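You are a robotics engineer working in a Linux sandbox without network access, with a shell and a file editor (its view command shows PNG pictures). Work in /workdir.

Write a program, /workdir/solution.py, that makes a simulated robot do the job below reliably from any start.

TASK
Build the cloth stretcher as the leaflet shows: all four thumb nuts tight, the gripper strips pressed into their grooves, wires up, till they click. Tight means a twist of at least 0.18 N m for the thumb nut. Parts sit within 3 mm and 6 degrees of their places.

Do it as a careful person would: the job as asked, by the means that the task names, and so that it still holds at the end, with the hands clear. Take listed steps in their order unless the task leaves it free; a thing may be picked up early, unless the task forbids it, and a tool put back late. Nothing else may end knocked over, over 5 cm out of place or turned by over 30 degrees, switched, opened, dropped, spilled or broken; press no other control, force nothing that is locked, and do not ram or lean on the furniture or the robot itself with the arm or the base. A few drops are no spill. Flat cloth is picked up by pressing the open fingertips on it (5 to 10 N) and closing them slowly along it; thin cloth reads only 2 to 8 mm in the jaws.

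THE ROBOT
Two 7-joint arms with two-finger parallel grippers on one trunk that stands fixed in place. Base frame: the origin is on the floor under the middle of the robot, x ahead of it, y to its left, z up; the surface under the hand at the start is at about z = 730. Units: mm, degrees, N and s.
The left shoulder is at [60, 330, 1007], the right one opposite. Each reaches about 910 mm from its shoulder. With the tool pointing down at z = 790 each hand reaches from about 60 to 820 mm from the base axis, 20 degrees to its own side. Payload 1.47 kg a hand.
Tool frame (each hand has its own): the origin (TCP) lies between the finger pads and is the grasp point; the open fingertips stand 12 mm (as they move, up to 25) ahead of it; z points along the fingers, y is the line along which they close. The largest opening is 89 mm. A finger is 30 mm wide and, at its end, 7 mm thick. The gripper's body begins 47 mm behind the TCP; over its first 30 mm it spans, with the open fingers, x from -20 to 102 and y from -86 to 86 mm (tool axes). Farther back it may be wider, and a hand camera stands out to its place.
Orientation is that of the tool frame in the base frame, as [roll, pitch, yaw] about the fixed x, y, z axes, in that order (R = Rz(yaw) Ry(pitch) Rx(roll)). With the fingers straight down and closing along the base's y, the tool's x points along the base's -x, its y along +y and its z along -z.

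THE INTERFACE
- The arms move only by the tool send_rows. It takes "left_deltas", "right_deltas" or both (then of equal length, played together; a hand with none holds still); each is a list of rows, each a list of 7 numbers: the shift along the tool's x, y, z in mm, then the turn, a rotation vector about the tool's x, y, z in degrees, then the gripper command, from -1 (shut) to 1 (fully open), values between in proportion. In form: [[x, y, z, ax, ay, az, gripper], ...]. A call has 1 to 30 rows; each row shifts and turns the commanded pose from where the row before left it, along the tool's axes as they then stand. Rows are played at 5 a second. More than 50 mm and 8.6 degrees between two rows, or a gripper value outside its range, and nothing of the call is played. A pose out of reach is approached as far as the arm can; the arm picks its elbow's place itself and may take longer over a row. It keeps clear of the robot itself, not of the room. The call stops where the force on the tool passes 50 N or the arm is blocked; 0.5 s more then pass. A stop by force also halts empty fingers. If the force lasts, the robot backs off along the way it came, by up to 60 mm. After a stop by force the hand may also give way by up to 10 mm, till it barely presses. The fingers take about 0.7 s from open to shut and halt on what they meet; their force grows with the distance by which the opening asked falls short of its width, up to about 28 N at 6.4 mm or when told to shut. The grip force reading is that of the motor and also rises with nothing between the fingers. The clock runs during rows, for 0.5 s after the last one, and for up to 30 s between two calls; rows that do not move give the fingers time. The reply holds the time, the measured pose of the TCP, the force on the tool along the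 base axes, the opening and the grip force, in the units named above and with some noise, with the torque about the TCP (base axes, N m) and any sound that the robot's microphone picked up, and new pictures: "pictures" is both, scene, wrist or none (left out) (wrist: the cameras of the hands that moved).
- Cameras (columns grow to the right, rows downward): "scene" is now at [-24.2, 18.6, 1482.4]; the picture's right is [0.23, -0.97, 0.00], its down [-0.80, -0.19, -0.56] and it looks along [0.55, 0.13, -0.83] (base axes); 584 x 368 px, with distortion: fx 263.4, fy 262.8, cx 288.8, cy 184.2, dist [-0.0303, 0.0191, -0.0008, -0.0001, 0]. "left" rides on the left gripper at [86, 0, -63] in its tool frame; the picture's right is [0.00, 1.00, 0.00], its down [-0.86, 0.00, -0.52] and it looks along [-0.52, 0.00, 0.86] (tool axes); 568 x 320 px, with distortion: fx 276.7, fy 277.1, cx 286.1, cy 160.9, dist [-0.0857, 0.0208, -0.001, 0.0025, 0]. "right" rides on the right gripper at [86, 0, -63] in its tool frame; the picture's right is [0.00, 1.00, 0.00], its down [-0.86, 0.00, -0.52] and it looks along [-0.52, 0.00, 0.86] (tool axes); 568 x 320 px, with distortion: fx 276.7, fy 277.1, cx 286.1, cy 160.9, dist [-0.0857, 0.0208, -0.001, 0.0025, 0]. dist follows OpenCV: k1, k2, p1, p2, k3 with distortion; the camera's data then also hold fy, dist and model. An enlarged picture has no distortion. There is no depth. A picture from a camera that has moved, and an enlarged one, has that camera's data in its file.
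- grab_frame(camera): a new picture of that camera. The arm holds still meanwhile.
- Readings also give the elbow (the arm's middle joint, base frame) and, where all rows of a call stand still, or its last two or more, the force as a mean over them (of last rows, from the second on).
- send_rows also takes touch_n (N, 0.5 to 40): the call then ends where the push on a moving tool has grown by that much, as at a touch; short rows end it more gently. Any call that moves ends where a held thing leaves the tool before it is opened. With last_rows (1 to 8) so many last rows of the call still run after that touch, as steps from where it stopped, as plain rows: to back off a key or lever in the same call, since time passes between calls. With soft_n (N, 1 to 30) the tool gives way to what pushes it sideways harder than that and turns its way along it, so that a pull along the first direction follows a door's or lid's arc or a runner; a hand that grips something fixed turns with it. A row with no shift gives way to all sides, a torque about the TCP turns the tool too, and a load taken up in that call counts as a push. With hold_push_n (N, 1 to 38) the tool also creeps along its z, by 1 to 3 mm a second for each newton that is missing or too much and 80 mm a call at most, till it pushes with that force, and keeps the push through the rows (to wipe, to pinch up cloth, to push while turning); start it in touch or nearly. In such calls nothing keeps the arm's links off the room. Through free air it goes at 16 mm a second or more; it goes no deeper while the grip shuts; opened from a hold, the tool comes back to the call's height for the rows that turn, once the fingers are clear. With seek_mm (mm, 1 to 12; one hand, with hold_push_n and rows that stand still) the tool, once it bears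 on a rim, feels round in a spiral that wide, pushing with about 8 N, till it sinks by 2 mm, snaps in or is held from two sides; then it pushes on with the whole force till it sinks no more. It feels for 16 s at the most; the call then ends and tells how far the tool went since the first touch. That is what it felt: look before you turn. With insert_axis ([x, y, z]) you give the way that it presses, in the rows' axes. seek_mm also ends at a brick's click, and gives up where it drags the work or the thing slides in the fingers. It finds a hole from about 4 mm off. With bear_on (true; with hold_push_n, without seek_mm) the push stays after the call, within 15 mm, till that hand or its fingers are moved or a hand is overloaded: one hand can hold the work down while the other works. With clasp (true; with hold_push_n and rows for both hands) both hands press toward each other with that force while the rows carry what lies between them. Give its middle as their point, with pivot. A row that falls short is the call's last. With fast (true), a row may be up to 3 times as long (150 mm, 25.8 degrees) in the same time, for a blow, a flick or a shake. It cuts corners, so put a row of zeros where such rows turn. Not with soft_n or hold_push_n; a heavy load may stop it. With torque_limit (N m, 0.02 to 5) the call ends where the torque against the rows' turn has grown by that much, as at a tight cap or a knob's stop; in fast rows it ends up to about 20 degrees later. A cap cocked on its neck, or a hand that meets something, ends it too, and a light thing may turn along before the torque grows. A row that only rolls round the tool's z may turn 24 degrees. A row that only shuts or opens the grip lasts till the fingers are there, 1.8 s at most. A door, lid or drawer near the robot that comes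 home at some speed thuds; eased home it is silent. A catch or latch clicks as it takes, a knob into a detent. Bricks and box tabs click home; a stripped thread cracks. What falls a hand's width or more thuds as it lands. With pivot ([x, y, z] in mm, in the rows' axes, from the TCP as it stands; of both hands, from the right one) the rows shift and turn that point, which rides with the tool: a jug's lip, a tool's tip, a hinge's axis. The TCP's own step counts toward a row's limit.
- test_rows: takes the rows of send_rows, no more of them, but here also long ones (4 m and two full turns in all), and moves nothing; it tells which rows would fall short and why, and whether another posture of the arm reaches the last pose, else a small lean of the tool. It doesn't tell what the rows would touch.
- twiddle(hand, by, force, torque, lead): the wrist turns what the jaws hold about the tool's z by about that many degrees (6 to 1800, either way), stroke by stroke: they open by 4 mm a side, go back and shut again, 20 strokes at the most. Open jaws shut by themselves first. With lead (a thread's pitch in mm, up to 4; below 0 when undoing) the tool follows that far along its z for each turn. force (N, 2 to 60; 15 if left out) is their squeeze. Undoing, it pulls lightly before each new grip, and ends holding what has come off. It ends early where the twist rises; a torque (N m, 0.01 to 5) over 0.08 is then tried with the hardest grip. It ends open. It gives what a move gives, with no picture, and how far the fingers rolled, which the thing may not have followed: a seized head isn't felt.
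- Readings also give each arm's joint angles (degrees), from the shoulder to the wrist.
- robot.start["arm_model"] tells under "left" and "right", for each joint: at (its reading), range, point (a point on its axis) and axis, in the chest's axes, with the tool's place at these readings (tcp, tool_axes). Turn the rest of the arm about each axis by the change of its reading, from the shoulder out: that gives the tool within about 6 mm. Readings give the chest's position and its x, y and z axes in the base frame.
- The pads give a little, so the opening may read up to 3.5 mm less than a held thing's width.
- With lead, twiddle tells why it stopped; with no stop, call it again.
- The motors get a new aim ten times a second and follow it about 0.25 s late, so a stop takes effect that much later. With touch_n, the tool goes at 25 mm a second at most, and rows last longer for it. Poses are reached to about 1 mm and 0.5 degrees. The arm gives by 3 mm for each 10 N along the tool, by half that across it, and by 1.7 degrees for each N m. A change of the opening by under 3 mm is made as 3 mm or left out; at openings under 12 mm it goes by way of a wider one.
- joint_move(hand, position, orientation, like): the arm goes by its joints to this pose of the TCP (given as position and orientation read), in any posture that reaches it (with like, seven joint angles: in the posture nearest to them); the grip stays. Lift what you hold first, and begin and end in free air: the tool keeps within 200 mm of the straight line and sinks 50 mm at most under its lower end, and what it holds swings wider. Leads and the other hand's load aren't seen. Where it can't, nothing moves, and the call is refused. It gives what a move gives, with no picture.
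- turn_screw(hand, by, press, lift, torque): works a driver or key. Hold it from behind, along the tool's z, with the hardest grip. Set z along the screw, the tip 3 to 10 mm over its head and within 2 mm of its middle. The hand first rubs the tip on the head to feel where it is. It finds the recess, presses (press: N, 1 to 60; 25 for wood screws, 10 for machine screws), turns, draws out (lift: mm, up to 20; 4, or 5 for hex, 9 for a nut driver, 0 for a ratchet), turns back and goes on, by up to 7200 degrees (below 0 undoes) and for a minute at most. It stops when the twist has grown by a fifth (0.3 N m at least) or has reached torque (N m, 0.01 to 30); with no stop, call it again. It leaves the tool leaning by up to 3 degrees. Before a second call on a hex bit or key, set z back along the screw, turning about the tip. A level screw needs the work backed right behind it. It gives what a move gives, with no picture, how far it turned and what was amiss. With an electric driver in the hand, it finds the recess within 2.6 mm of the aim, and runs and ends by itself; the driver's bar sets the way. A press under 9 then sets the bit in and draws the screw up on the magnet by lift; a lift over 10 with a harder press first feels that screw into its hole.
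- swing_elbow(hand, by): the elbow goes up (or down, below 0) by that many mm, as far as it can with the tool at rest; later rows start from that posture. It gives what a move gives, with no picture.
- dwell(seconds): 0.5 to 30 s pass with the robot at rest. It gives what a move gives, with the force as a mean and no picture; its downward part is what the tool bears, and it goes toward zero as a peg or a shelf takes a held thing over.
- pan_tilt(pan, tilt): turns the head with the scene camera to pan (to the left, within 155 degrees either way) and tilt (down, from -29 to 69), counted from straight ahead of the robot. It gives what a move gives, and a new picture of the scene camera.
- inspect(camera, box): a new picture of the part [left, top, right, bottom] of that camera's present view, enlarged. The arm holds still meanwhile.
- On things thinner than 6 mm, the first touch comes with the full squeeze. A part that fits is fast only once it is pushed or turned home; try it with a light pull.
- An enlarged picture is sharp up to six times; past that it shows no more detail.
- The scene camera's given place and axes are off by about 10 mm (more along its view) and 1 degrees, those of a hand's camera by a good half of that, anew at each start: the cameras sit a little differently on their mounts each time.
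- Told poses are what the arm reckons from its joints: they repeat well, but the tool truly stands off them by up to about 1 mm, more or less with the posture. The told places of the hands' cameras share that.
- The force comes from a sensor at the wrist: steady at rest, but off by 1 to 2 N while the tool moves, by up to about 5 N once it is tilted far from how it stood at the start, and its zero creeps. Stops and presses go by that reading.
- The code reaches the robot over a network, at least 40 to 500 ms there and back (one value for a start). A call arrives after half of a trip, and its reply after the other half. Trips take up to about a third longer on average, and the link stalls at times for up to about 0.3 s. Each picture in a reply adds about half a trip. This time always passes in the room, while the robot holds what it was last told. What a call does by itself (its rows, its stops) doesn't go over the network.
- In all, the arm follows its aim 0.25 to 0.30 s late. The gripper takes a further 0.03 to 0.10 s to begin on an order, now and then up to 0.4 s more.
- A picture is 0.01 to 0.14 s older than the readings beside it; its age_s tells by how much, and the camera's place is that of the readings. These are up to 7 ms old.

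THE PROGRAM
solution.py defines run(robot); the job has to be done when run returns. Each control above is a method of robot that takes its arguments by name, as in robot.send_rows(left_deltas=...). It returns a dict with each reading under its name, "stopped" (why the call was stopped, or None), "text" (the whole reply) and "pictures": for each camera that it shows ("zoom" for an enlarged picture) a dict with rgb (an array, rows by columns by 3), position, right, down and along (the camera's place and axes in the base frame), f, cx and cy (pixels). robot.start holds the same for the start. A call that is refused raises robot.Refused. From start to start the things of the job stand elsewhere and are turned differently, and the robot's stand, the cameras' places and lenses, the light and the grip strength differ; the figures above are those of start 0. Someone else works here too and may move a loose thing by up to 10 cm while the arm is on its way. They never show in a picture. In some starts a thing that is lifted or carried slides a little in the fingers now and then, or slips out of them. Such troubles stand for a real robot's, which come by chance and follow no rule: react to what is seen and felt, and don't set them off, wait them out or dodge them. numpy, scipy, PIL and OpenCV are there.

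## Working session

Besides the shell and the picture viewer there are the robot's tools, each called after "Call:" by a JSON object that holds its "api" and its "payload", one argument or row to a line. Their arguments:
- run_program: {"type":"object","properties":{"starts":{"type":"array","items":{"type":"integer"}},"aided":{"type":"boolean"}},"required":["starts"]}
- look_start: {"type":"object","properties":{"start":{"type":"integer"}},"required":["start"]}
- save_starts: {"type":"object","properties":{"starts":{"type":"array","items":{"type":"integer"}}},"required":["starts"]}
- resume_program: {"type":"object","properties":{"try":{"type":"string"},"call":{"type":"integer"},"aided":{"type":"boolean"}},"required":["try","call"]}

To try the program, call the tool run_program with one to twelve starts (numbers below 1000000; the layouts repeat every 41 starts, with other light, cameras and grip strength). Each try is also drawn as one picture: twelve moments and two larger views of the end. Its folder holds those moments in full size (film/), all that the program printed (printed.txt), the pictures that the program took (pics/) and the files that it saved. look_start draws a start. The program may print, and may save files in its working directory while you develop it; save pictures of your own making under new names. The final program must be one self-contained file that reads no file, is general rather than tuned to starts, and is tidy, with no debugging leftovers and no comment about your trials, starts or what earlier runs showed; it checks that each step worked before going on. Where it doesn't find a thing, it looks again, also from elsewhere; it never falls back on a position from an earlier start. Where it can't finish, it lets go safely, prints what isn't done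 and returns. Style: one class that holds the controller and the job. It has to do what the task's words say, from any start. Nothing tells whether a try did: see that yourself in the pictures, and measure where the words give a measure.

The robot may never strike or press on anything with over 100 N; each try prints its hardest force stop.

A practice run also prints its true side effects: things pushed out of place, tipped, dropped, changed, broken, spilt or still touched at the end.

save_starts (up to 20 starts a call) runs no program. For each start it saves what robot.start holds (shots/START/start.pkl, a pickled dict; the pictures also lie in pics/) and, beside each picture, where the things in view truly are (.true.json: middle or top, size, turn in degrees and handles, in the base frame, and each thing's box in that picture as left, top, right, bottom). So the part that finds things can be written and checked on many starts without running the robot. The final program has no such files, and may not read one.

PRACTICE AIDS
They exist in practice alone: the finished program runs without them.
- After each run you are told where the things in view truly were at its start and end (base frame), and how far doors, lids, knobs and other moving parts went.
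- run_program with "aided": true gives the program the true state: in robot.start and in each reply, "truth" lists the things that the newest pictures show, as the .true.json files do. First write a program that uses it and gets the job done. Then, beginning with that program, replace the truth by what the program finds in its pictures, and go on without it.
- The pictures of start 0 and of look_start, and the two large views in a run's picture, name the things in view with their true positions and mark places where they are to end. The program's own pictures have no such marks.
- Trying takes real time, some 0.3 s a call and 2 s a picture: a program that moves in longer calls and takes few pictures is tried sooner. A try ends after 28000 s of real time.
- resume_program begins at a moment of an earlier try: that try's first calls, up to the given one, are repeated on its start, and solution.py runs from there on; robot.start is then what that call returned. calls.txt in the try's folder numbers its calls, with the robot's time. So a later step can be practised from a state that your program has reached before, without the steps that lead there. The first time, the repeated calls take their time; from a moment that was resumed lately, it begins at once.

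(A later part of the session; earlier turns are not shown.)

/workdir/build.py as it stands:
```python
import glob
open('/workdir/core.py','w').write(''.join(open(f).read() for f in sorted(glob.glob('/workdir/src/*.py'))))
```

```bash
cd /workdir && python build.py && python -c "import core; print('ok')" && wc -l src/*.py core.py && cat solution.py && cat devjob.py
```

```text
ok
   354 src/00_head.py
   240 src/10_class.py
   202 src/20_see.py
   339 src/30_find.py
   263 src/40_pick.py
   219 src/50_build.py
    53 src/60_fasten.py
    77 src/70_run.py
  1747 core.py
  3494 total
import sys
sys.path.insert(0,'/workdir')
from devjob import *
def run(robot):
    j=Dev(robot)
    try:
        j.run();j.keep('end',[]);j.note('END','cpu',time.process_time(),'real',time.time()-j.t0)
    except Exception as e:
        j.note(traceback.format_exc());print('FAIL',e)
"""Development wrapper: logs, overlays and checkpoints."""
import glob,sys,os,time,pickle,re,traceback
sys.path.insert(0,'/workdir')
import core
from core import *
np.set_printoptions(precision=2,suppress=True,linewidth=190)
def p6(M): return np.r_[M[:3,3],rotation_of(M)]
def fmt(x):
    if isinstance(x,(float,np.floating)): return '%.2f'%x
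    if isinstance(x,np.ndarray) and x.shape==(4,4): return str(p6(x))
    if isinstance(x,Record): return '{'+' '.join(f'{k}={fmt(v)}' for k,v in vars(x).items() if k in('share','count','kind','hand','cost','opening','pose','tint','grasp','tool'))+'}'
    if isinstance(x,(list,tuple)): return '('+' '.join(fmt(v) for v in x)+')'
    return re.sub(r'\s+',' ',str(x))
class Dev(StretcherJob):
    def __init__(s,robot):
        super().__init__(robot);s.n=0;s.t0=time.time();s.pics=0
    def note(s,*a):
        with open('log.txt','a') as f: f.write(f"{s.n} t{s.reading['time_s']:.0f} "+' '.join(fmt(x) for x in a)+'\n')
    def call(s,c,**a):
        s.n+=1;r=super().call(c,**a)
        t=r.get('text','')
        extra=[l for l in t.split('\n') if not re.match(r'(time_s|left_|right_|chest|head pan|picture|left joints|right joints|$)',l)]
        if c not in('grab_frame','inspect','pan_tilt') and (extra or r.get('stopped')):
            s.note('  >',c,{k:v for k,v in a.items() if 'deltas' not in k and k!='orientation'},' | '.join(extra)[:400])
        return r
    def overlay(s,tag,views,parts):
        os.makedirs('ov',exist_ok=True)
        for k,v in enumerate(views):
            im=np.ascontiguousarray(v.picture['rgb'][...,::-1])
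            for p in parts:
                P,_,cam=s.visible(v,p,s.bystanders(parts))
                for u in project(v.picture,apply(inverse(cam),P)): cv2.circle(im,tuple(int(a) for a in u*16),14,(0,0,255) if p.carrier in HANDS else(0,255,0),-1,cv2.LINE_AA,4)
            cv2.putText(im,f'{s.n} {tag}',(3,14),0,.5,(0,255,255),1);cv2.imwrite(f'ov/{s.n:04d}_{tag}_{k}.jpg',im,[cv2.IMWRITE_JPEG_QUALITY,92])
    def keep(s,tag,views):
        os.makedirs('st',exist_ok=True)
        V=[Record(**{k:({} if k=='cache' else x) for k,x in vars(v).items()}) for v in views]
        st={k:v for k,v in vars(s).items() if k not in('robot','lastviews')};st['reading']={k:v for k,v in s.reading.items() if k not in('pictures','truth')}
        pickle.dump((st,V,s.robot.start if tag=='stock' else None),open(f'st/{s.n:04d}_{tag}.pkl','wb'))
    def restore(s,f):
        st=pickle.load(open(f,'rb'))[0];st['reading'].update({k:v for k,v in s.robot.start.items() if k!='pictures'});vars(s).update(st)
        s.robot.start['pictures']=pickle.load(open(sorted(glob.glob('/workdir/runs/*_start%s/st/*stock.pkl'%re.search(r'_start(\d+)',f)[1]))[0],'rb'))[2]['pictures']
        for x in s.fixtures:
            if x.boxes.shape==LEAFLET.shape and np.allclose(x.boxes,LEAFLET): x.boxes=LEAFLET
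    def take_stock(s,wide,views):
        s.keep('stock',[wide]+views);t=time.process_time();super().take_stock(wide,views)
        s.note('stock',time.process_time()-t,*[f"{p.kind[:2]}{np.round(apply(p.pose,p.shape.middle)[:2]).astype(int)}{p.score:.2f}" for p in s.loose()],len(s.fixtures));s.overlay('stock',views,s.loose())
    def identify(s,views,kind,spot):
        p=super().identify(views,kind,spot);s.note('identify',p,p.fit,'tilt',angle_between(p.pose[:3,2],UP));s.overlay('id',views,[p])
        if p.fit.share<.65: s.keep('id',views)
        return p
    def take(s,part,plan):
        s.note('take',part.kind,plan);super().take(part,plan);s.note('taken w',s.width(plan.hand))
    def feel(s,hand,view):
        p=s.held[hand];b=p.pose;s.keep('feel',[view]);super().feel(hand,view);s.note('feel',s.fit([view],[p],[],(.5,))[0],'moved',np.r_[(p.pose-b)[:3,3],rotation_of(p.pose@inverse(b))]);s.overlay('feel',[view],[p])
    def locate_base(s,views,frames,without=None):
        b=s.base.pose;s.keep('base',views);s.lastviews=views
        try: super().locate_base(views,frames,without)
        except Trouble:
            s.overlay('basefail',views,s.built());raise
    def sight(s,hand,part,place):
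        b,p=s.base.pose,part.pose;r=super().sight(hand,part,place);V=s.lastviews;del s.lastviews
        s.note('sight',r,'part',np.r_[(part.pose-p)[:3,3],rotation_of(part.pose@inverse(p))],'base',p6(inverse(b)@s.base.pose)[[0,1,5]],'ends',s.ends(part,place),'tilt',*[rotation_of(c.pose@inverse(c.place))[0] for c in s.built() if c.kind=='cheek'],'sh',*[f'{r.share:.2f}' for r in s.fit(V,s.built(),[],(.7,))])
        s.overlay('sight',V,s.built()+[p for p in s.held.values() if p]);return r
    def follow(s,hand,rows,stopped,in_air):
        t=s.aim[hand]
        for r in rows: t=t@shift(*r[:3])@turn(*r[3:6])
        if not stopped:
            with open('res.txt','a') as f: f.write(' '.join('%.2f'%x for x in np.r_[s.n,bool(in_air),(s.tool(hand)-t)[:3,3],rotation_of(s.tool(hand)@inverse(t)),s.load(hand)])+'\n')
        super().follow(hand,rows,stopped,in_air)
    def travel(s,hand,goal):
        try: super().travel(hand,goal)
        except Trouble:
            s.failed=hand,goal;s.keep('travel',[]);raise
        with open('joints.txt','a') as f: f.write(f"{s.n} {hand} {np.array(s.reading[hand+'_joint angles'])} {s.reading[hand+'_elbow'][2]} {s.polar(hand,goal)}\n")
    def unwind(s,hand):
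        s.note('UNWIND',hand,s.reading[hand+'_joint angles']);super().unwind(hand)
    def watch(s,hand,part,place):
        super().watch(hand,part,place);s.note('watch',s.polar(OTHER[hand],s.tool(OTHER[hand])))
    def put_down(s,hand,pose):
        s.note('put_down',hand,pose);super().put_down(hand,pose)
    def tighten(s,p):
        s.keep('tighten',[]);s.note('TIGHTEN');super().tighten(p)
    def press(s,p):
        s.keep('press',[]);s.note('PRESS');super().press(p)
    def slide_base(s,g):
        s.keep('slide',[]);s.note('SLIDE',(g-s.base.pose)[:2,3]);super().slide_base(g);s.note('slid',s.base.pose)
    def make_room(s):
        s.keep('room',[]);t=time.process_time();super().make_room();s.note('room cpu',time.process_time()-t)
    def move_aside(s,p,good):
        s.keep('aside',[]);s.note('ASIDE',p.kind);r=super().move_aside(p,good);s.note('aside',r);return r
    def way_down(s,*a):
        t=time.process_time();r=super().way_down(*a);s.note('way_down cpu',time.process_time()-t);return r
    def roll_over(s,p,good):
        s.note('ROLL');return super().roll_over(p,good)
    def add(s,kind):
        s.keep('add',[]);s.note('ADD',kind,'cpu',time.process_time(),'real',time.time()-s.t0);super().add(kind)
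```

```bash
cd /workdir && cat src/00_head.py src/10_class.py
```

```text
"""Builds the cloth stretcher: cheeks, brace, cross rails, side rails, thumb nuts, gripper strips.

Lengths are in mm, angles in degrees, poses are 4 x 4 matrices. A part's own frame has its origin in the
middle of its underside, x along its length and z up.
"""
import itertools
from types import SimpleNamespace as Record

import cv2
import numpy as np
from scipy.spatial.transform import Rotation

HANDS = ('left', 'right')
OTHER = {'left': 'right', 'right': 'left'}
SIDE = {'left': 1, 'right': -1}
UP = np.array([0., 0., 1.])


# ---------------------------------------------------------------- geometry

def shift(x=0., y=0., z=0.):
    pose = np.eye(4)
    pose[:3, 3] = x, y, z
    return pose


def turn(x=0., y=0., z=0.):
    pose = np.eye(4)
    pose[:3, :3] = cv2.Rodrigues(np.radians([x, y, z], dtype=float))[0]
    return pose


def frame(axes, origin):
    pose = np.eye(4)
    pose[:3, :3], pose[:3, 3] = axes, origin
    return pose


def inverse(pose):
    return frame(pose[:3, :3].T, -pose[:3, :3].T @ pose[:3, 3])


def apply(pose, points):
    return np.asarray(points, float) @ pose[:3, :3].T + pose[:3, 3]


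def rotation_of(pose):
    return np.degrees(Rotation.from_matrix(pose[:3, :3]).as_rotvec())


def heading(vector):
    return float(np.degrees(np.arctan2(vector[1], vector[0])))


def wrap(angle, period=360):
    return (angle + period / 2) % period - period / 2


def norm(vector):
    return float(np.linalg.norm(vector))


def unit(vector):
    return vector / np.maximum(np.linalg.norm(vector, axis=-1, keepdims=True), 1e-9)


def ramp(value, zero, one):
    return np.clip((value - zero) / (one - zero), 0, 1)


def angle_between(a, b):
    return float(np.degrees(np.arccos(np.clip(unit(a) @ unit(b), -1, 1))))


def swing(a, b):
    """The smallest turn that takes direction a to direction b."""
    return turn(*unit(np.cross(a, b)) * angle_between(a, b))


def apart(a, b):
    """Distance and angle between two poses."""
    return norm(a[:3, 3] - b[:3, 3]), norm(rotation_of(inverse(a) @ b))


def nudged(pose, step):
    """The pose shifted and turned about its own origin, along its parent's axes."""
    return frame(turn(*step[3:])[:3, :3] @ pose[:3, :3], pose[:3, 3] + step[:3])


def blend(a, b, share):
    return nudged(a, share * np.r_[b[:3, 3] - a[:3, 3], rotation_of(b @ inverse(a))])


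def boxes(*spans):
    """Boxes from (x0, x1, y0, y1, z0, z1), as an array of lower and upper corners."""
    return np.sort(np.array(spans, float).reshape(-1, 3, 2), axis=2).transpose(0, 2, 1)


def placed(*posed_boxes):
    """Middles, axes and half sizes of the boxes of several (pose, boxes) pairs."""
    return (np.concatenate([apply(pose, b.mean(1)) for pose, b in posed_boxes]),
            np.concatenate([np.broadcast_to(pose[:3, :3], (len(b), 3, 3)) for pose, b in posed_boxes]),
            np.concatenate([(b[:, 1] - b[:, 0]) / 2 for _, b in posed_boxes]))


def lowest(pose, spans):
    middle, axes, half = placed((pose, spans))
    return float((middle[:, 2] - (abs(axes[:, 2]) * half).sum(1)).min())


def corners(part):
    """The corners of a loose part's outer box."""
    return apply(part.pose, list(itertools.product(*zip(part.shape.bulk.min((0, 1)), part.shape.bulk.max((0, 1))))))


def gap(first, second, far=60.):
    """The least separation between two sets of placed boxes; below 0 where they overlap."""
    (ca, ra, ha), (cb, rb, hb) = first, second
    ea, eb = (np.einsum('nij,nj->ni', abs(r), h) for r, h in ((ra, ha), (rb, hb)))
    i, j = np.nonzero((abs(ca[:, None] - cb) - ea[:, None] - eb).max(2) < far)
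    if not len(i):
        return far
    a, b = ra[i].transpose(0, 2, 1), rb[j].transpose(0, 2, 1)
    axes = np.concatenate([a, b, unit(np.cross(a[:, :, None], b[:, None]).reshape(-1, 9, 3))], axis=1)
    span = (abs(axes @ ra[i]) @ ha[i, :, None] + abs(axes @ rb[j]) @ hb[j, :, None])[..., 0]
    free = abs(axes @ (cb[j] - ca[i])[..., None])[..., 0] - span
    return min(far, float(np.where(span > 1e-3, free, -1e3).max(1).min()))


def hidden(points, eye, solids):
    """Which points lie behind one of the placed boxes, seen from the eye."""
    middle, axes, half = solids
    start = np.einsum('bi,bij->bj', eye - middle, axes)
    ray = (points - eye) @ axes
    ray = np.where(abs(ray) < 1e-6, 1e-6, ray)
    half = (half - .2)[:, None]
    low, high = (-half - start[:, None]) / ray, (half - start[:, None]) / ray
    enter, leave = np.minimum(low, high).max(2), np.maximum(low, high).min(2)
    return ((enter < leave) & (enter < 1) & (leave > 0)).any(0)


# ---------------------------------------------------------------- the kit and the gripper

def make_shape(size, colour, solid, rings=(), posts=(), round_body=False):
    """A part's model: boxes, rings (x, z, radius, facing, rim) and upright posts (x, z0, z1, radius)."""
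    points, tangents, weights = [np.zeros((0, 3))], [np.zeros((0, 3))], [np.zeros(0)]
    for box, axis in itertools.product([] if round_body else solid, range(3)):
        u, v = (axis + 1) % 3, (axis + 2) % 3
        length = box[1, axis] - box[0, axis]
        count = int(np.clip(length / 2, 3, 10 + length / 9))
        for a, b in itertools.product(box[:, u], box[:, v]):
            line = np.zeros((count, 3))
            line[:, axis], line[:, u], line[:, v] = box[0, axis] + length * (np.arange(count) + .5) / count, a, b
            filled = 0
            for du, dv in itertools.product((-.05, .05), repeat=2):
                probe = (line + du * np.eye(3)[u] + dv * np.eye(3)[v])[:, None]
                filled = filled + ((probe > solid[:, 0]) & (probe < solid[:, 1])).all(2).any(1)
            line = line[filled == 1]
            points.append(line)
            tangents.append(np.tile(np.eye(3)[axis], (len(line), 1)))
            weights.append(np.ones(len(line)))
    bulk = solid
    if posts and not round_body:
        bulk = np.concatenate([solid, boxes(*[(x - r, x + r, -r, r, z0, z1) for x, z0, z1, r in posts])])
    if round_body:
        bulk = boxes((-size[0] / 2, size[0] / 2, -size[1] / 2, size[1] / 2, 0, size[2]))
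    return Record(size=np.array(size, float), colour=colour, solid=solid, bulk=bulk, rings=rings, posts=posts,
                  points=np.concatenate(points), tangents=np.concatenate(tangents), middle=np.array([0, 0, size[2] / 2]))


def rail_boxes(lap_low, lap_high):
    return boxes((-81.5, 81.5, -18, 18, 0, 13), (-81.5, 81.5, 8.5, 18, 13, 18), (-81.5, 81.5, -18, -8.5, 13, 18),
                 *[(s * 70.6, s * 81.5, -8.5, 8.5, 13, 18) for s in (-1, 1)],
                 *[(s * 81.5, s * 118, -18, 18, lap_low, lap_high) for s in (-1, 1)])


def holes(low, high):
    return [(x, z, 3.45, facing, False) for x in (-100, 100) for z, facing in ((low, -1), (high, 1))]


SHAPES = {
    'base': make_shape((260, 260, 18), 'pale', boxes(
        (-130, 130, -130, 130, 0, 8), (-130, 130, -90.5, 90.5, 8, 18),
        *[(-130, 130, s * 109.5, s * 130, 8, 18) for s in (-1, 1)],
        *[(s * 115.5, s * 130, t * 90.5, t * 109.5, 8, 18) for s in (-1, 1) for t in (-1, 1)])),
    'cheek': make_shape((230, 18, 70), 'brown', boxes(
        (-115, 115, -9, 9, 0, 28.5), *[(s * 8.5, s * 115, -9, 9, 28.5, 70) for s in (-1, 1)]),
        rings=[(x, 100, 2.3, 1, False) for x in (-100, 100)], posts=[(x, 70, 100, 3) for x in (-100, 100)]),
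    'brace': make_shape((250, 16, 36), 'pale', boxes(
        (-125, 125, -8, 8, 18.2, 36), (-90.5, 90.5, -8, 8, 0, 18.2), *[(s * 109.8, s * 125, -8, 8, 0, 18.2) for s in (-1, 1)])),
    'cross rail': make_shape((236, 36, 18), 'pale', rail_boxes(0, 9), rings=holes(0, 9)),
    'side rail': make_shape((236, 36, 18), 'brown', rail_boxes(9, 18), rings=holes(9, 18)),
    'nut': make_shape((26, 26, 14), 'black', boxes(
        (-8.3, 8.3, -8.3, 8.3, 4, 13), (-11, 11, -4.5, 4.5, 4, 13), (-4.5, 4.5, -11, 11, 4, 13), (-6, 6, -6, 6, 1, 4)),
        rings=[(0, 13.8, 12.3, 1, True), (0, 3.3, 12.3, -1, True), (0, 0, 9.2, -1, True), (0, 13.2, 3.3, 1, False), (0, .8, 3.3, -1, False)],
        posts=[(0, 3, 14, 12.8)], round_body=True),
    'strip': make_shape((140, 16, 13), 'grey', boxes((-70, 70, -8, 8, 0, 13))),
    'mat': make_shape((350, 900, 8), 'blue', boxes((-175, 175, -450, 450, 0, 8))),
}
STANDS = (-178, -232)
CHEEK_STANDS = boxes(*[(x - 13, x + 13, y + s * 9.5, y + s * 16, 8, 20) for x in (-80, 80) for y in STANDS for s in (-1, 1)])

# The leaflet in a frame at the middle of its foot: its bulk, and spots on it with and without a drawing.
LEAFLET = boxes(*[(.53 * z - 4, 195, -214, 214, z, z + 34) for z in range(0, 270, 34)])
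DRAWN = apply(turn(y=28), [(0, y, z) for z, row in ((222, (151, 51, -50, -150)), (134, (151, 51, -50)), (52, (100, -100))) for y in row])
BLANK = apply(turn(y=28), [(0, y, z) for z, row in ((222, (100, 0, -100)), (180, (151, 51, -50)), (134, (100, 0, -150)),
                                                    (52, (170, 30, -40, -160))) for y in row])

# The leaflet's steps: each kind of part with its places in the base's frame, whose x runs along the slots.
PLACES = {
    'cheek': [shift(0, y, 8) for y in (100, -100)],
    'brace': [shift(0, 0, 18.7) @ turn(z=90)],
    'cross rail': [shift(x, 0, 78) @ turn(z=90) for x in (100, -100)],
    'side rail': [shift(0, y, 78) for y in (100, -100)],
    'nut': [shift(x, y, 96) for x in (100, -100) for y in (100, -100)],
    'strip': [shift(x, 0, 90.5) @ turn(z=90) for x in (100, -100)] + [shift(0, y, 90.5) for y in (100, -100)],
}
FINISHED = boxes((-130, 130, -130, 130, 0, 18), (-118, 118, -118, 118, 18, 110))

# How each kind is held: spots along it and heights of the fingertips over its underside. How it goes in, as heights over
# its place: where it enters, meets the rim that sets its ends, is levelled and may be let go. Last, the kinds that take it.
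HOLDS = {kind: Record(spots=spots, heights=heights, depth=depth, rim=rim, level=level, home=home, seats=seats)
         for kind, spots, heights, (depth, rim, level, home), seats in (
    ('cheek', (-26, 26, -55, 55), (35,), (10, 10, 4.5, 2.5), ()),
    ('brace', (0, -28, 28, -55, 55), (15, 10, 22), (60, 18, 12.5, 2.5), ('cheek',)),
    ('cross rail', (0, -25, 25, -55, 55), (3, 6, 9), (30, 30, 21, 2.5), ('cheek',)),
    ('side rail', (0, -25, 25, -55, 55), (3, 6, 9), (21, 21, 4.5, 2.5), ('cheek',)),
    ('nut', (0,), (2.5, 4.5, 7, 10), (12, 12, 12, 9), ('cheek',)),
    ('strip', (0, -20, 20, -40, 40), (7, 3), (5.5, 5.5, 5.5, 3.6), ('cross rail', 'side rail')))}

THREAD_PITCH, TIGHT, HARDEST_PRESS = 1., .3, 36.
WIRY = .016
OPEN = 89.
WRIST_BACK, WRIST_OUT = 247., 76.
UPPER_ARM, FOREARM = 297.7, 351.2
GIVE = np.array([.15, .15, .3, 1.7, 1.7, 1.7])
FINGERS_DOWN = turn(x=180)


def fingertip(width):
    """How far the fingertips stand ahead of the TCP at this opening."""
    return float(np.sqrt(54.7 ** 2 - (width / 2 - 9) ** 2)) - 29.8


def gripper_boxes(width):
    """Two boxes for the fingers' ends, then the rest of the hand with its camera and the wrist."""
    inner, tip = width / 2, fingertip(width)
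    spans = [(-16, 16, s * inner, s * (inner + 7), tip - 42, tip) for s in (-1, 1)]
    for s in (-1, 1):
        spans += [(-10, 10, s * inner, s * (inner + 14), tip - 42, tip - 8),
                  (-15, 15, s * min(inner, 14), s * (inner + 20), -47, tip - 34),
                  (-8, 8, s * 20, s * (55 + .36 * width), -88, tip - 52)]
    return boxes(*spans, (-28, 28, -53, 53, -90, -46), (-40, 40, -53, 53, -160, -90), (-58, -30, -18, 18, -120, -80),
                 (30, 114, -22, 22, -125, -58), (-60, 60, -60, 60, -300, -160))


def outline(shape, eye):
    """Points and tangents of the edges that may show from the eye, in the part's frame."""
    points, tangents = [shape.points], [shape.tangents]
    for x, z, radius, facing, rim in shape.rings:
        angles = np.linspace(0, 2 * np.pi, 40 if rim else 14, endpoint=False)
        out = np.c_[np.cos(angles), np.sin(angles), 0 * angles]
        ring = radius * out + (x, 0, z)
        seen = ((eye[2] - z) * facing > 0) | (rim & (((eye - ring) * out).sum(1) > 0))
        points.append(ring[seen])
        tangents.append(np.cross(UP, out)[seen])
    for x, low, high, radius in shape.posts:
        sight = eye - (x, 0, (low + high) / 2)
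        if norm(sight[:2]) > max(1.5 * radius, .2 * abs(sight[2])):
            out = unit(sight * (1, 1, 0))
            back = radius / norm(sight[:2])
            for s in (-1, 1):
                side = back * out + s * np.sqrt(1 - back ** 2) * np.cross(UP, out)
                points.append(radius * side + (x, 0, 0) + np.linspace(low + 2, high - 2, int((high - low) / 2.5))[:, None] * UP)
                tangents.append(np.tile(UP, (len(points[-1]), 1)))
    return np.concatenate(points), np.concatenate(tangents)


# ---------------------------------------------------------------- pictures

def told_camera(picture):
    u, _, v = np.linalg.svd(np.array([picture['right'], picture['down'], picture['along']], float).T)
    return frame(u @ v, picture['position'])


def project(picture, points):
    """Pixels of points given in the camera's frame; those behind or far beside it land far outside."""
    x, y = np.clip(points[..., :2] / np.maximum(points[..., 2:], 1e-3), -2, 2).reshape(-1, 2).T
    if 'dist' in picture:
        k1, k2, p1, p2, k3 = picture['dist']
        r2 = x * x + y * y
        radial = 1 + r2 * (k1 + r2 * (k2 + r2 * k3))
        x, y = x * radial + 2 * p1 * x * y + p2 * (r2 + 2 * x * x), y * radial + p1 * (r2 + 2 * y * y) + 2 * p2 * x * y
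    pixels = np.c_[x * picture['f'] + picture['cx'], y * picture.get('fy', picture['f']) + picture['cy']]
    return np.where(points[..., 2:] > 5, pixels.reshape(points.shape[:-1] + (2,)), -1e4)


def within(picture, pixels, margin=3):
    height, width = picture['rgb'].shape[:2]
    return ((pixels > margin - .5) & (pixels < (width - .5 - margin, height - .5 - margin))).all(-1)


def sample(image, pixels):
    return cv2.remap(image, pixels.astype(np.float32), None, cv2.INTER_LINEAR, borderMode=cv2.BORDER_REPLICATE)


def silhouette(picture, camera, solids):
    """1 where one of the placed boxes shows in the picture, else 0."""
    mask = np.zeros(picture['rgb'].shape[:2], np.uint8)
    signs = np.array(list(itertools.product((-1, 1), repeat=3)))
    for middle, axes, half in zip(*solids):
        corners = apply(inverse(camera), middle + (signs * half) @ axes.T)
        if corners[:, 2].min() > 10:
            cv2.fillConvexPoly(mask, cv2.convexHull(project(picture, corners).clip(-5000, 5000).astype(np.int32)), 1)
    return mask


def bar_matches(image, length, width, pitch):
    """The best match of a bar, brighter than its surroundings, at each cell of a map, and its heading."""
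    rows, columns = image.shape
    side = int(np.hypot(rows, columns))
    long, wide, band = (2 * int(size / pitch / 2) + 1 for size in (length, width, 7))
    best, headings = np.full(image.shape, -1, np.float32), np.zeros(image.shape, np.float32)
    for angle in np.linspace(0, 180, 2 if length == width < 50 else 45, endpoint=False):
        warp = cv2.getRotationMatrix2D((columns / 2, rows / 2), angle, 1)
        warp[:, 2] += (side - columns) / 2, (side - rows) / 2
        turned = cv2.warpAffine(image, warp, (side, side))
        inside, flank, cap = (cv2.blur(turned, size) for size in ((long, wide), (long, band), (band, wide)))
        match = inside.copy()
        for beside, size, axis in ((flank, wide, 0), (cap, long, 1)):
            one, other = (np.roll(beside, s * ((size + band) // 2 + int(7 / pitch)), axis) for s in (-1, 1))
            match -= .12 * (one + other) + .22 * np.maximum(one, other)
        match = cv2.warpAffine(match, warp, (columns, rows), flags=cv2.INTER_LINEAR | cv2.WARP_INVERSE_MAP)
        headings[match > best] = angle
        best = np.maximum(best, match)
    return best, headings


def edges_near(view, pixels, normals, reach):
    """Offsets and strengths of the colour edges along each normal, within reach pixels."""
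    level = int(np.clip(np.ceil(np.log2(reach / 16)), 0, 4))
    if level not in view.cache:
        view.cache[level] = cv2.GaussianBlur(view.picture['rgb'].astype(np.float32), (0, 0), .8 * 1.6 ** level)
    step = .6 * 1.7 ** level
    offsets = step * np.arange(-int(reach / step) - 2, int(reach / step) + 3)
    line = pixels[:, None] + offsets[:, None] * normals[:, None]
    aside = (normals[:, ::-1] * (1, -1))[:, None] * 1.2 * 1.5 ** level
    profile = sum(sample(view.cache[level], line + k * aside) for k in (-1, 0, 1)) / 3
    slope = np.linalg.norm(profile[:, 2:] - profile[:, :-2], axis=2)
    before, middle, after = slope[:, :-2], slope[:, 1:-1], slope[:, 2:]
    peak = (middle >= before) & (middle > after)
    fine = .5 * (before - after) / np.minimum(before - 2 * middle + after, -1e-9)
    return offsets[2:-2] + step * np.where(peak, fine, 0), peak * middle / (np.linalg.norm(profile[:, 2:-2], axis=2) + 70), step


class Trouble(Exception):
    """A step did not work out; the job looks again and retries."""


class StretcherJob:

    def __init__(self, robot):
        self.robot = robot
        self.reading = dict(robot.start)
        self.shoulder = {hand: np.array(robot.start['chest position']) + np.array(robot.start['arm_model'][hand]['point'][1])
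                         for hand in HANDS}
        self.grip = {hand: 1. for hand in HANDS}
        self.held = {hand: None for hand in HANDS}
        self.aim = {hand: self.tool(hand) for hand in HANDS}
        self.unloaded = {hand: self.wrench(hand) for hand in HANDS}
        self.told_mount = {'scene': np.eye(4)}
        self.mount = {camera: Record(pose=np.eye(4), kind='error') for camera in (*HANDS, 'scene')}
        self.white = {}
        self.base = self.mat = None
        self.parts = []
        self.fixtures = []
        self.mirages = []
        self.setbacks = []
        self.scene_pose = None
        self.table = 730.

    # ------------------------------------------------------------ readings and rows

    def call(self, control, **arguments):
        try:
            reply = getattr(self.robot, control)(**arguments)
        except self.robot.Refused as refusal:
            raise Trouble(f'{control} was refused: {refusal}')
        self.reading.update(reply)
        if 'hand' in arguments:
            self.aim[arguments['hand']] = self.tool(arguments['hand'])
        return reply

    def tool(self, hand):
        axes = Rotation.from_euler('xyz', self.reading[hand + '_orientation'], degrees=True).as_matrix()
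        return frame(axes, self.reading[hand + '_position'])

    def width(self, hand):
        return self.reading[hand + '_grip_width']

    def wrench(self, hand):
        return np.r_[self.reading[hand + '_ft_force'], self.reading[hand + '_torque']]

    def load(self, hand):
        """Force and torque on the tool beyond those it last had in free air."""
        return self.wrench(hand) - self.unloaded[hand]

    def still(self, hand, count=1):
        return [[0.] * 6 + [self.grip[hand]]] * count

    def rows(self, hand, path, pace, ease=True):
        """Rows along a list of poses, with at most pace (mm, degrees) in each."""
        marks = np.r_[0, np.cumsum([max(np.divide(apart(a, b), pace)) + 1e-9 for a, b in zip(path, path[1:])])]
        count = int(np.ceil(marks[-1] + (1 if ease and marks[-1] > .5 else 0)))
        steps = np.ones(count)
        if ease and count > 2:
            steps[[0, -1]] = .5
        rows, last = [], path[0]
        for mark in np.cumsum(steps) / steps.sum() * marks[-1]:
            k = min(np.searchsorted(marks, mark), len(path) - 1)
            pose = blend(path[k - 1], path[k], (mark - marks[k - 1]) / (marks[k] - marks[k - 1]))
            step = inverse(last) @ pose
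            rows.append([*step[:3, 3].tolist(), *rotation_of(step).tolist(), self.grip[hand]])
            last = pose
        return rows

    def send(self, hand, rows, **options):
        for first in range(0, len(rows), 30):
            reply = self.call('send_rows', **{hand + '_deltas': rows[first:first + 30]}, **options)
            self.follow(hand, rows[first:first + 30], reply['stopped'], options.get('fast'))
            if reply['stopped']:
                break
        self.check_load(hand)
        return reply

    def follow(self, hand, rows, stopped, in_air):
        """Keeps track of the commanded pose, which the arm meets only roughly and leaves under a load."""
        if in_air and not stopped:
            self.unloaded[hand] = self.wrench(hand)
        felt, poses = nudged(self.tool(hand), -GIVE * self.load(hand)), [self.aim[hand]]
        for row in rows:
            start, end = poses[-1], poses[-1] @ shift(*row[:3]) @ turn(*row[3:6])
            poses += [blend(start, end, share) for share in ((.25, .5, .75, 1) if stopped else (1,))]
        told = min(poses, key=lambda pose: norm((pose - felt)[:3, 3])) if stopped else poses[-1]
        shares = ramp(np.array(apart(told, felt)), np.array([.7, .35]), np.array([1.5, .75]))
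        self.aim[hand] = blend(told, felt, np.repeat(.3 + .7 * shares, 3))

    def line(self, hand, goal, pace=(25, 6), **options):
        """A straight move; returns the reply."""
        return self.send(hand, self.rows(hand, [self.aim[hand], goal], pace) + self.still(hand), **options)

    def set_jaws(self, hand, width):
        self.grip[hand] = float(np.clip(2 * width / OPEN - 1, -1, 1))
        return self.send(hand, self.still(hand))

    # ------------------------------------------------------------ reach and clearance

    def polar(self, hand, pose):
        """Radius and bearing from the shoulder, height, lean (two numbers) and the wrist's twist."""
        out = pose[:3, 3] - self.shoulder[hand]
        local = turn(z=-heading(out)) @ pose
        lean = swing(-UP, local[:3, 2])
        return np.r_[norm(out[:2]), heading(out), pose[2, 3], rotation_of(lean)[:2], heading((inverse(lean) @ local)[:3, 0])]

    def from_polar(self, hand, polar):
        radius, bearing, height, lean_x, lean_y, twist = polar
        return (shift(*self.shoulder[hand][:2], height) @ turn(z=bearing) @ shift(radius)
                @ turn(lean_x, lean_y) @ turn(z=twist) @ FINGERS_DOWN)

    def extension(self, hand, pose):
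        """The distance from the shoulder to the wrist."""
        along = pose[:3, 2]
        out = pose[:3, 3] - WRIST_BACK * along - self.shoulder[hand]
        bent = unit(out * (1, 1, 0)) + .5 * UP
        return norm(out - WRIST_OUT * unit(bent - along * (bent @ along)))

    def strain(self, hand, pose, twist_limit=150):
        """0 for an easy pose, rising to 1 at the limits of the arm, infinite beyond."""
        extension, twist = self.extension(hand, pose), abs(self.polar(hand, pose)[5])
        ahead = pose[0, 3] - WRIST_BACK * pose[0, 2]
        shares = (extension - 590) / 52, (215 - extension) / 65, (twist - twist_limit + 40) / 40, (230 - ahead) / 90
        return np.inf if max(shares) > 1 else sum(max(share, 0) ** 2 for share in shares)

    def pose_of(self, part, tools=None):
        """Where a part is in the robot's frame; it may be loose, in a hand or on the base."""
        if part.carrier in HANDS:
            return (tools[part.carrier] if tools else self.tool(part.carrier)) @ part.pose
        return self.base.pose @ part.pose if part.carrier == 'base' else part.pose

    def obstacles(self, without=(), extra=()):
        things = [(self.pose_of(part), part.shape.bulk + (0 if part.sure else np.array([[-2], [2]]))) for part in self.parts
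                  if part.carrier not in HANDS and not any(part is other for other in without)]
        floor = boxes((-2000, 2000, -2000, 2000, self.table - 100, self.table))
        return placed((np.eye(4), floor), *things, *extra, *[(f.pose, f.boxes) for f in self.fixtures])

    def arm(self, hand, pose=None, room=0.):
        """The hand, its load and the forearm as (pose, boxes) pairs, with room around them."""
        pose, load = self.tool(hand) if pose is None else pose, self.held[hand]
        wrist = pose[:3, 3] - WRIST_BACK * pose[:3, 2]
        out = wrist - self.shoulder[hand]
        elbow = wrist - .54 * out + unit(np.cross(np.cross(out, UP), out)) * np.sqrt(max(FOREARM ** 2 - (.54 * norm(out)) ** 2, 0))
        limbs = [(pose, gripper_boxes(self.width(hand))), (shift(*wrist) @ swing(UP, elbow - wrist), boxes((-45, 45, -45, 45, 0, FOREARM)))]
        limbs += [(pose @ load.pose, load.shape.bulk)] if load else []
        return [(where, spans + [[-room], [room]]) for where, spans in limbs]

    def clearance(self, hand, pose, obstacles):
        """How far the arm and its load keep from the obstacles."""
        return gap(placed(*self.arm(hand, pose)), obstacles)

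    # ------------------------------------------------------------ travel

    def within_reach(self, hand, polar):
        """The polar pose drawn in or pushed out till the arm reaches it."""
        polar = polar.copy()
        for _ in range(60):
            extension = self.extension(hand, self.from_polar(hand, polar))
            if 160 < extension < 640:
                break
            polar[0] += -3 if extension > 400 else 3
        return polar

    def route(self, hand, start, goal):
        """Legs of a free path: straight over if possible, else up, across and down."""
        obstacles = self.obstacles(extra=self.arm(OTHER[hand], room=10))
        a, b = self.polar(hand, start), self.polar(hand, goal)
        ends = [self.clearance(hand, pose, obstacles) for pose in (start, goal)]
        best = None
        for height in (None, *np.arange(max(a[2], b[2]), self.table + 420, 25)):
            corners = [a, b] if height is None else [a, np.r_[a[:2], height, a[3:]], np.r_[b[:2], height, b[3:]], b]
            legs = []
            for p, q in zip(corners, corners[1:]):
                count = int(np.ceil(max(np.abs(q - p) / (15, 1.5, 15, 4, 4, 6))))
                if count:
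                    legs.append([self.from_polar(hand, self.within_reach(hand, p + (q - p) * k / count)) for k in range(count + 1)])
            if not legs:
                return [[start, goal]]
            legs[0][0], legs[-1][-1] = start, goal
            worst = 0
            for pose in itertools.chain(*legs):
                wanted = min(22, *[end - 2 + .15 * norm(pose[:3, 3] - p[:3, 3]) for end, p in zip(ends, (start, goal))])
                worst = max(worst, wanted - self.clearance(hand, pose, obstacles))
            if worst <= 0:
                return legs
            if best is None or worst < best[0] - 1:
                best = worst, legs
        if best[0] > 14:
            raise Trouble('no free way for the arm')
        return best[1]

    def travel(self, hand, goal):
        """Takes the hand to a pose through free air."""
        if goal is None:
            raise Trouble(f'the {hand} hand has no free place to go')
        for attempt in range(5):
            if attempt == 2 or self.wound_up(hand):
                self.unwind(hand)
            pace = (45, 14) if self.held[hand] else (65, 20)
            rows = [row for leg in self.route(hand, self.aim[hand], goal) for row in self.rows(hand, leg, pace)]
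            reply = self.send(hand, rows + self.still(hand), fast=True)
            distance, angle = apart(self.tool(hand), goal)
            if distance < 2.5 and angle < 1.2:
                return
            if reply['stopped'] and 'force' in reply['stopped']:
                raise Trouble(f'the {hand} hand met something on its way')
        raise Trouble(f'the {hand} hand does not reach its goal')

    def check_load(self, hand):
        part = self.held[hand]
        if part and self.width(hand) < part.grasp.width - 6:
            self.held[hand] = None
            self.parts = [other for other in self.parts if other is not part]
            raise Trouble(f'the {part.kind} slipped out of the fingers')

    def wound_up(self, hand):
        """Whether the arm has twisted toward its joints' ends or lets its elbow hang."""
        joints = np.array(self.reading[hand + '_joint angles'])
        return abs(joints[[0, 2, 4]]).max() > 140 or self.reading[hand + '_elbow'][2] < self.shoulder[hand][2] + 40

    def rest_pose(self, hand):
        return self.from_polar(hand, (330, 32 * SIDE[hand], self.table + 290, 0, 0, 0))

    def park(self, hand):
        if apart(self.tool(hand), self.rest_pose(hand))[0] > 10:
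            self.travel(hand, self.rest_pose(hand))

    def unwind(self, hand):
        """Brings the arm from any posture to its rest, elbow up and wrist in mid-range."""
        rest = self.rest_pose(hand)
        high = shift(z=max(0, self.table + 290 - self.tool(hand)[2, 3])) @ self.tool(hand)
        self.line(hand, high, (45, 8))
        self.call('joint_move', hand=hand, position=rest[:3, 3].tolist(), like=[-32, -15, 0, 125, 0, 70, 0],
                  orientation=Rotation.from_matrix(rest[:3, :3]).as_euler('xyz', degrees=True).tolist())
        self.send(hand, self.still(hand))
```

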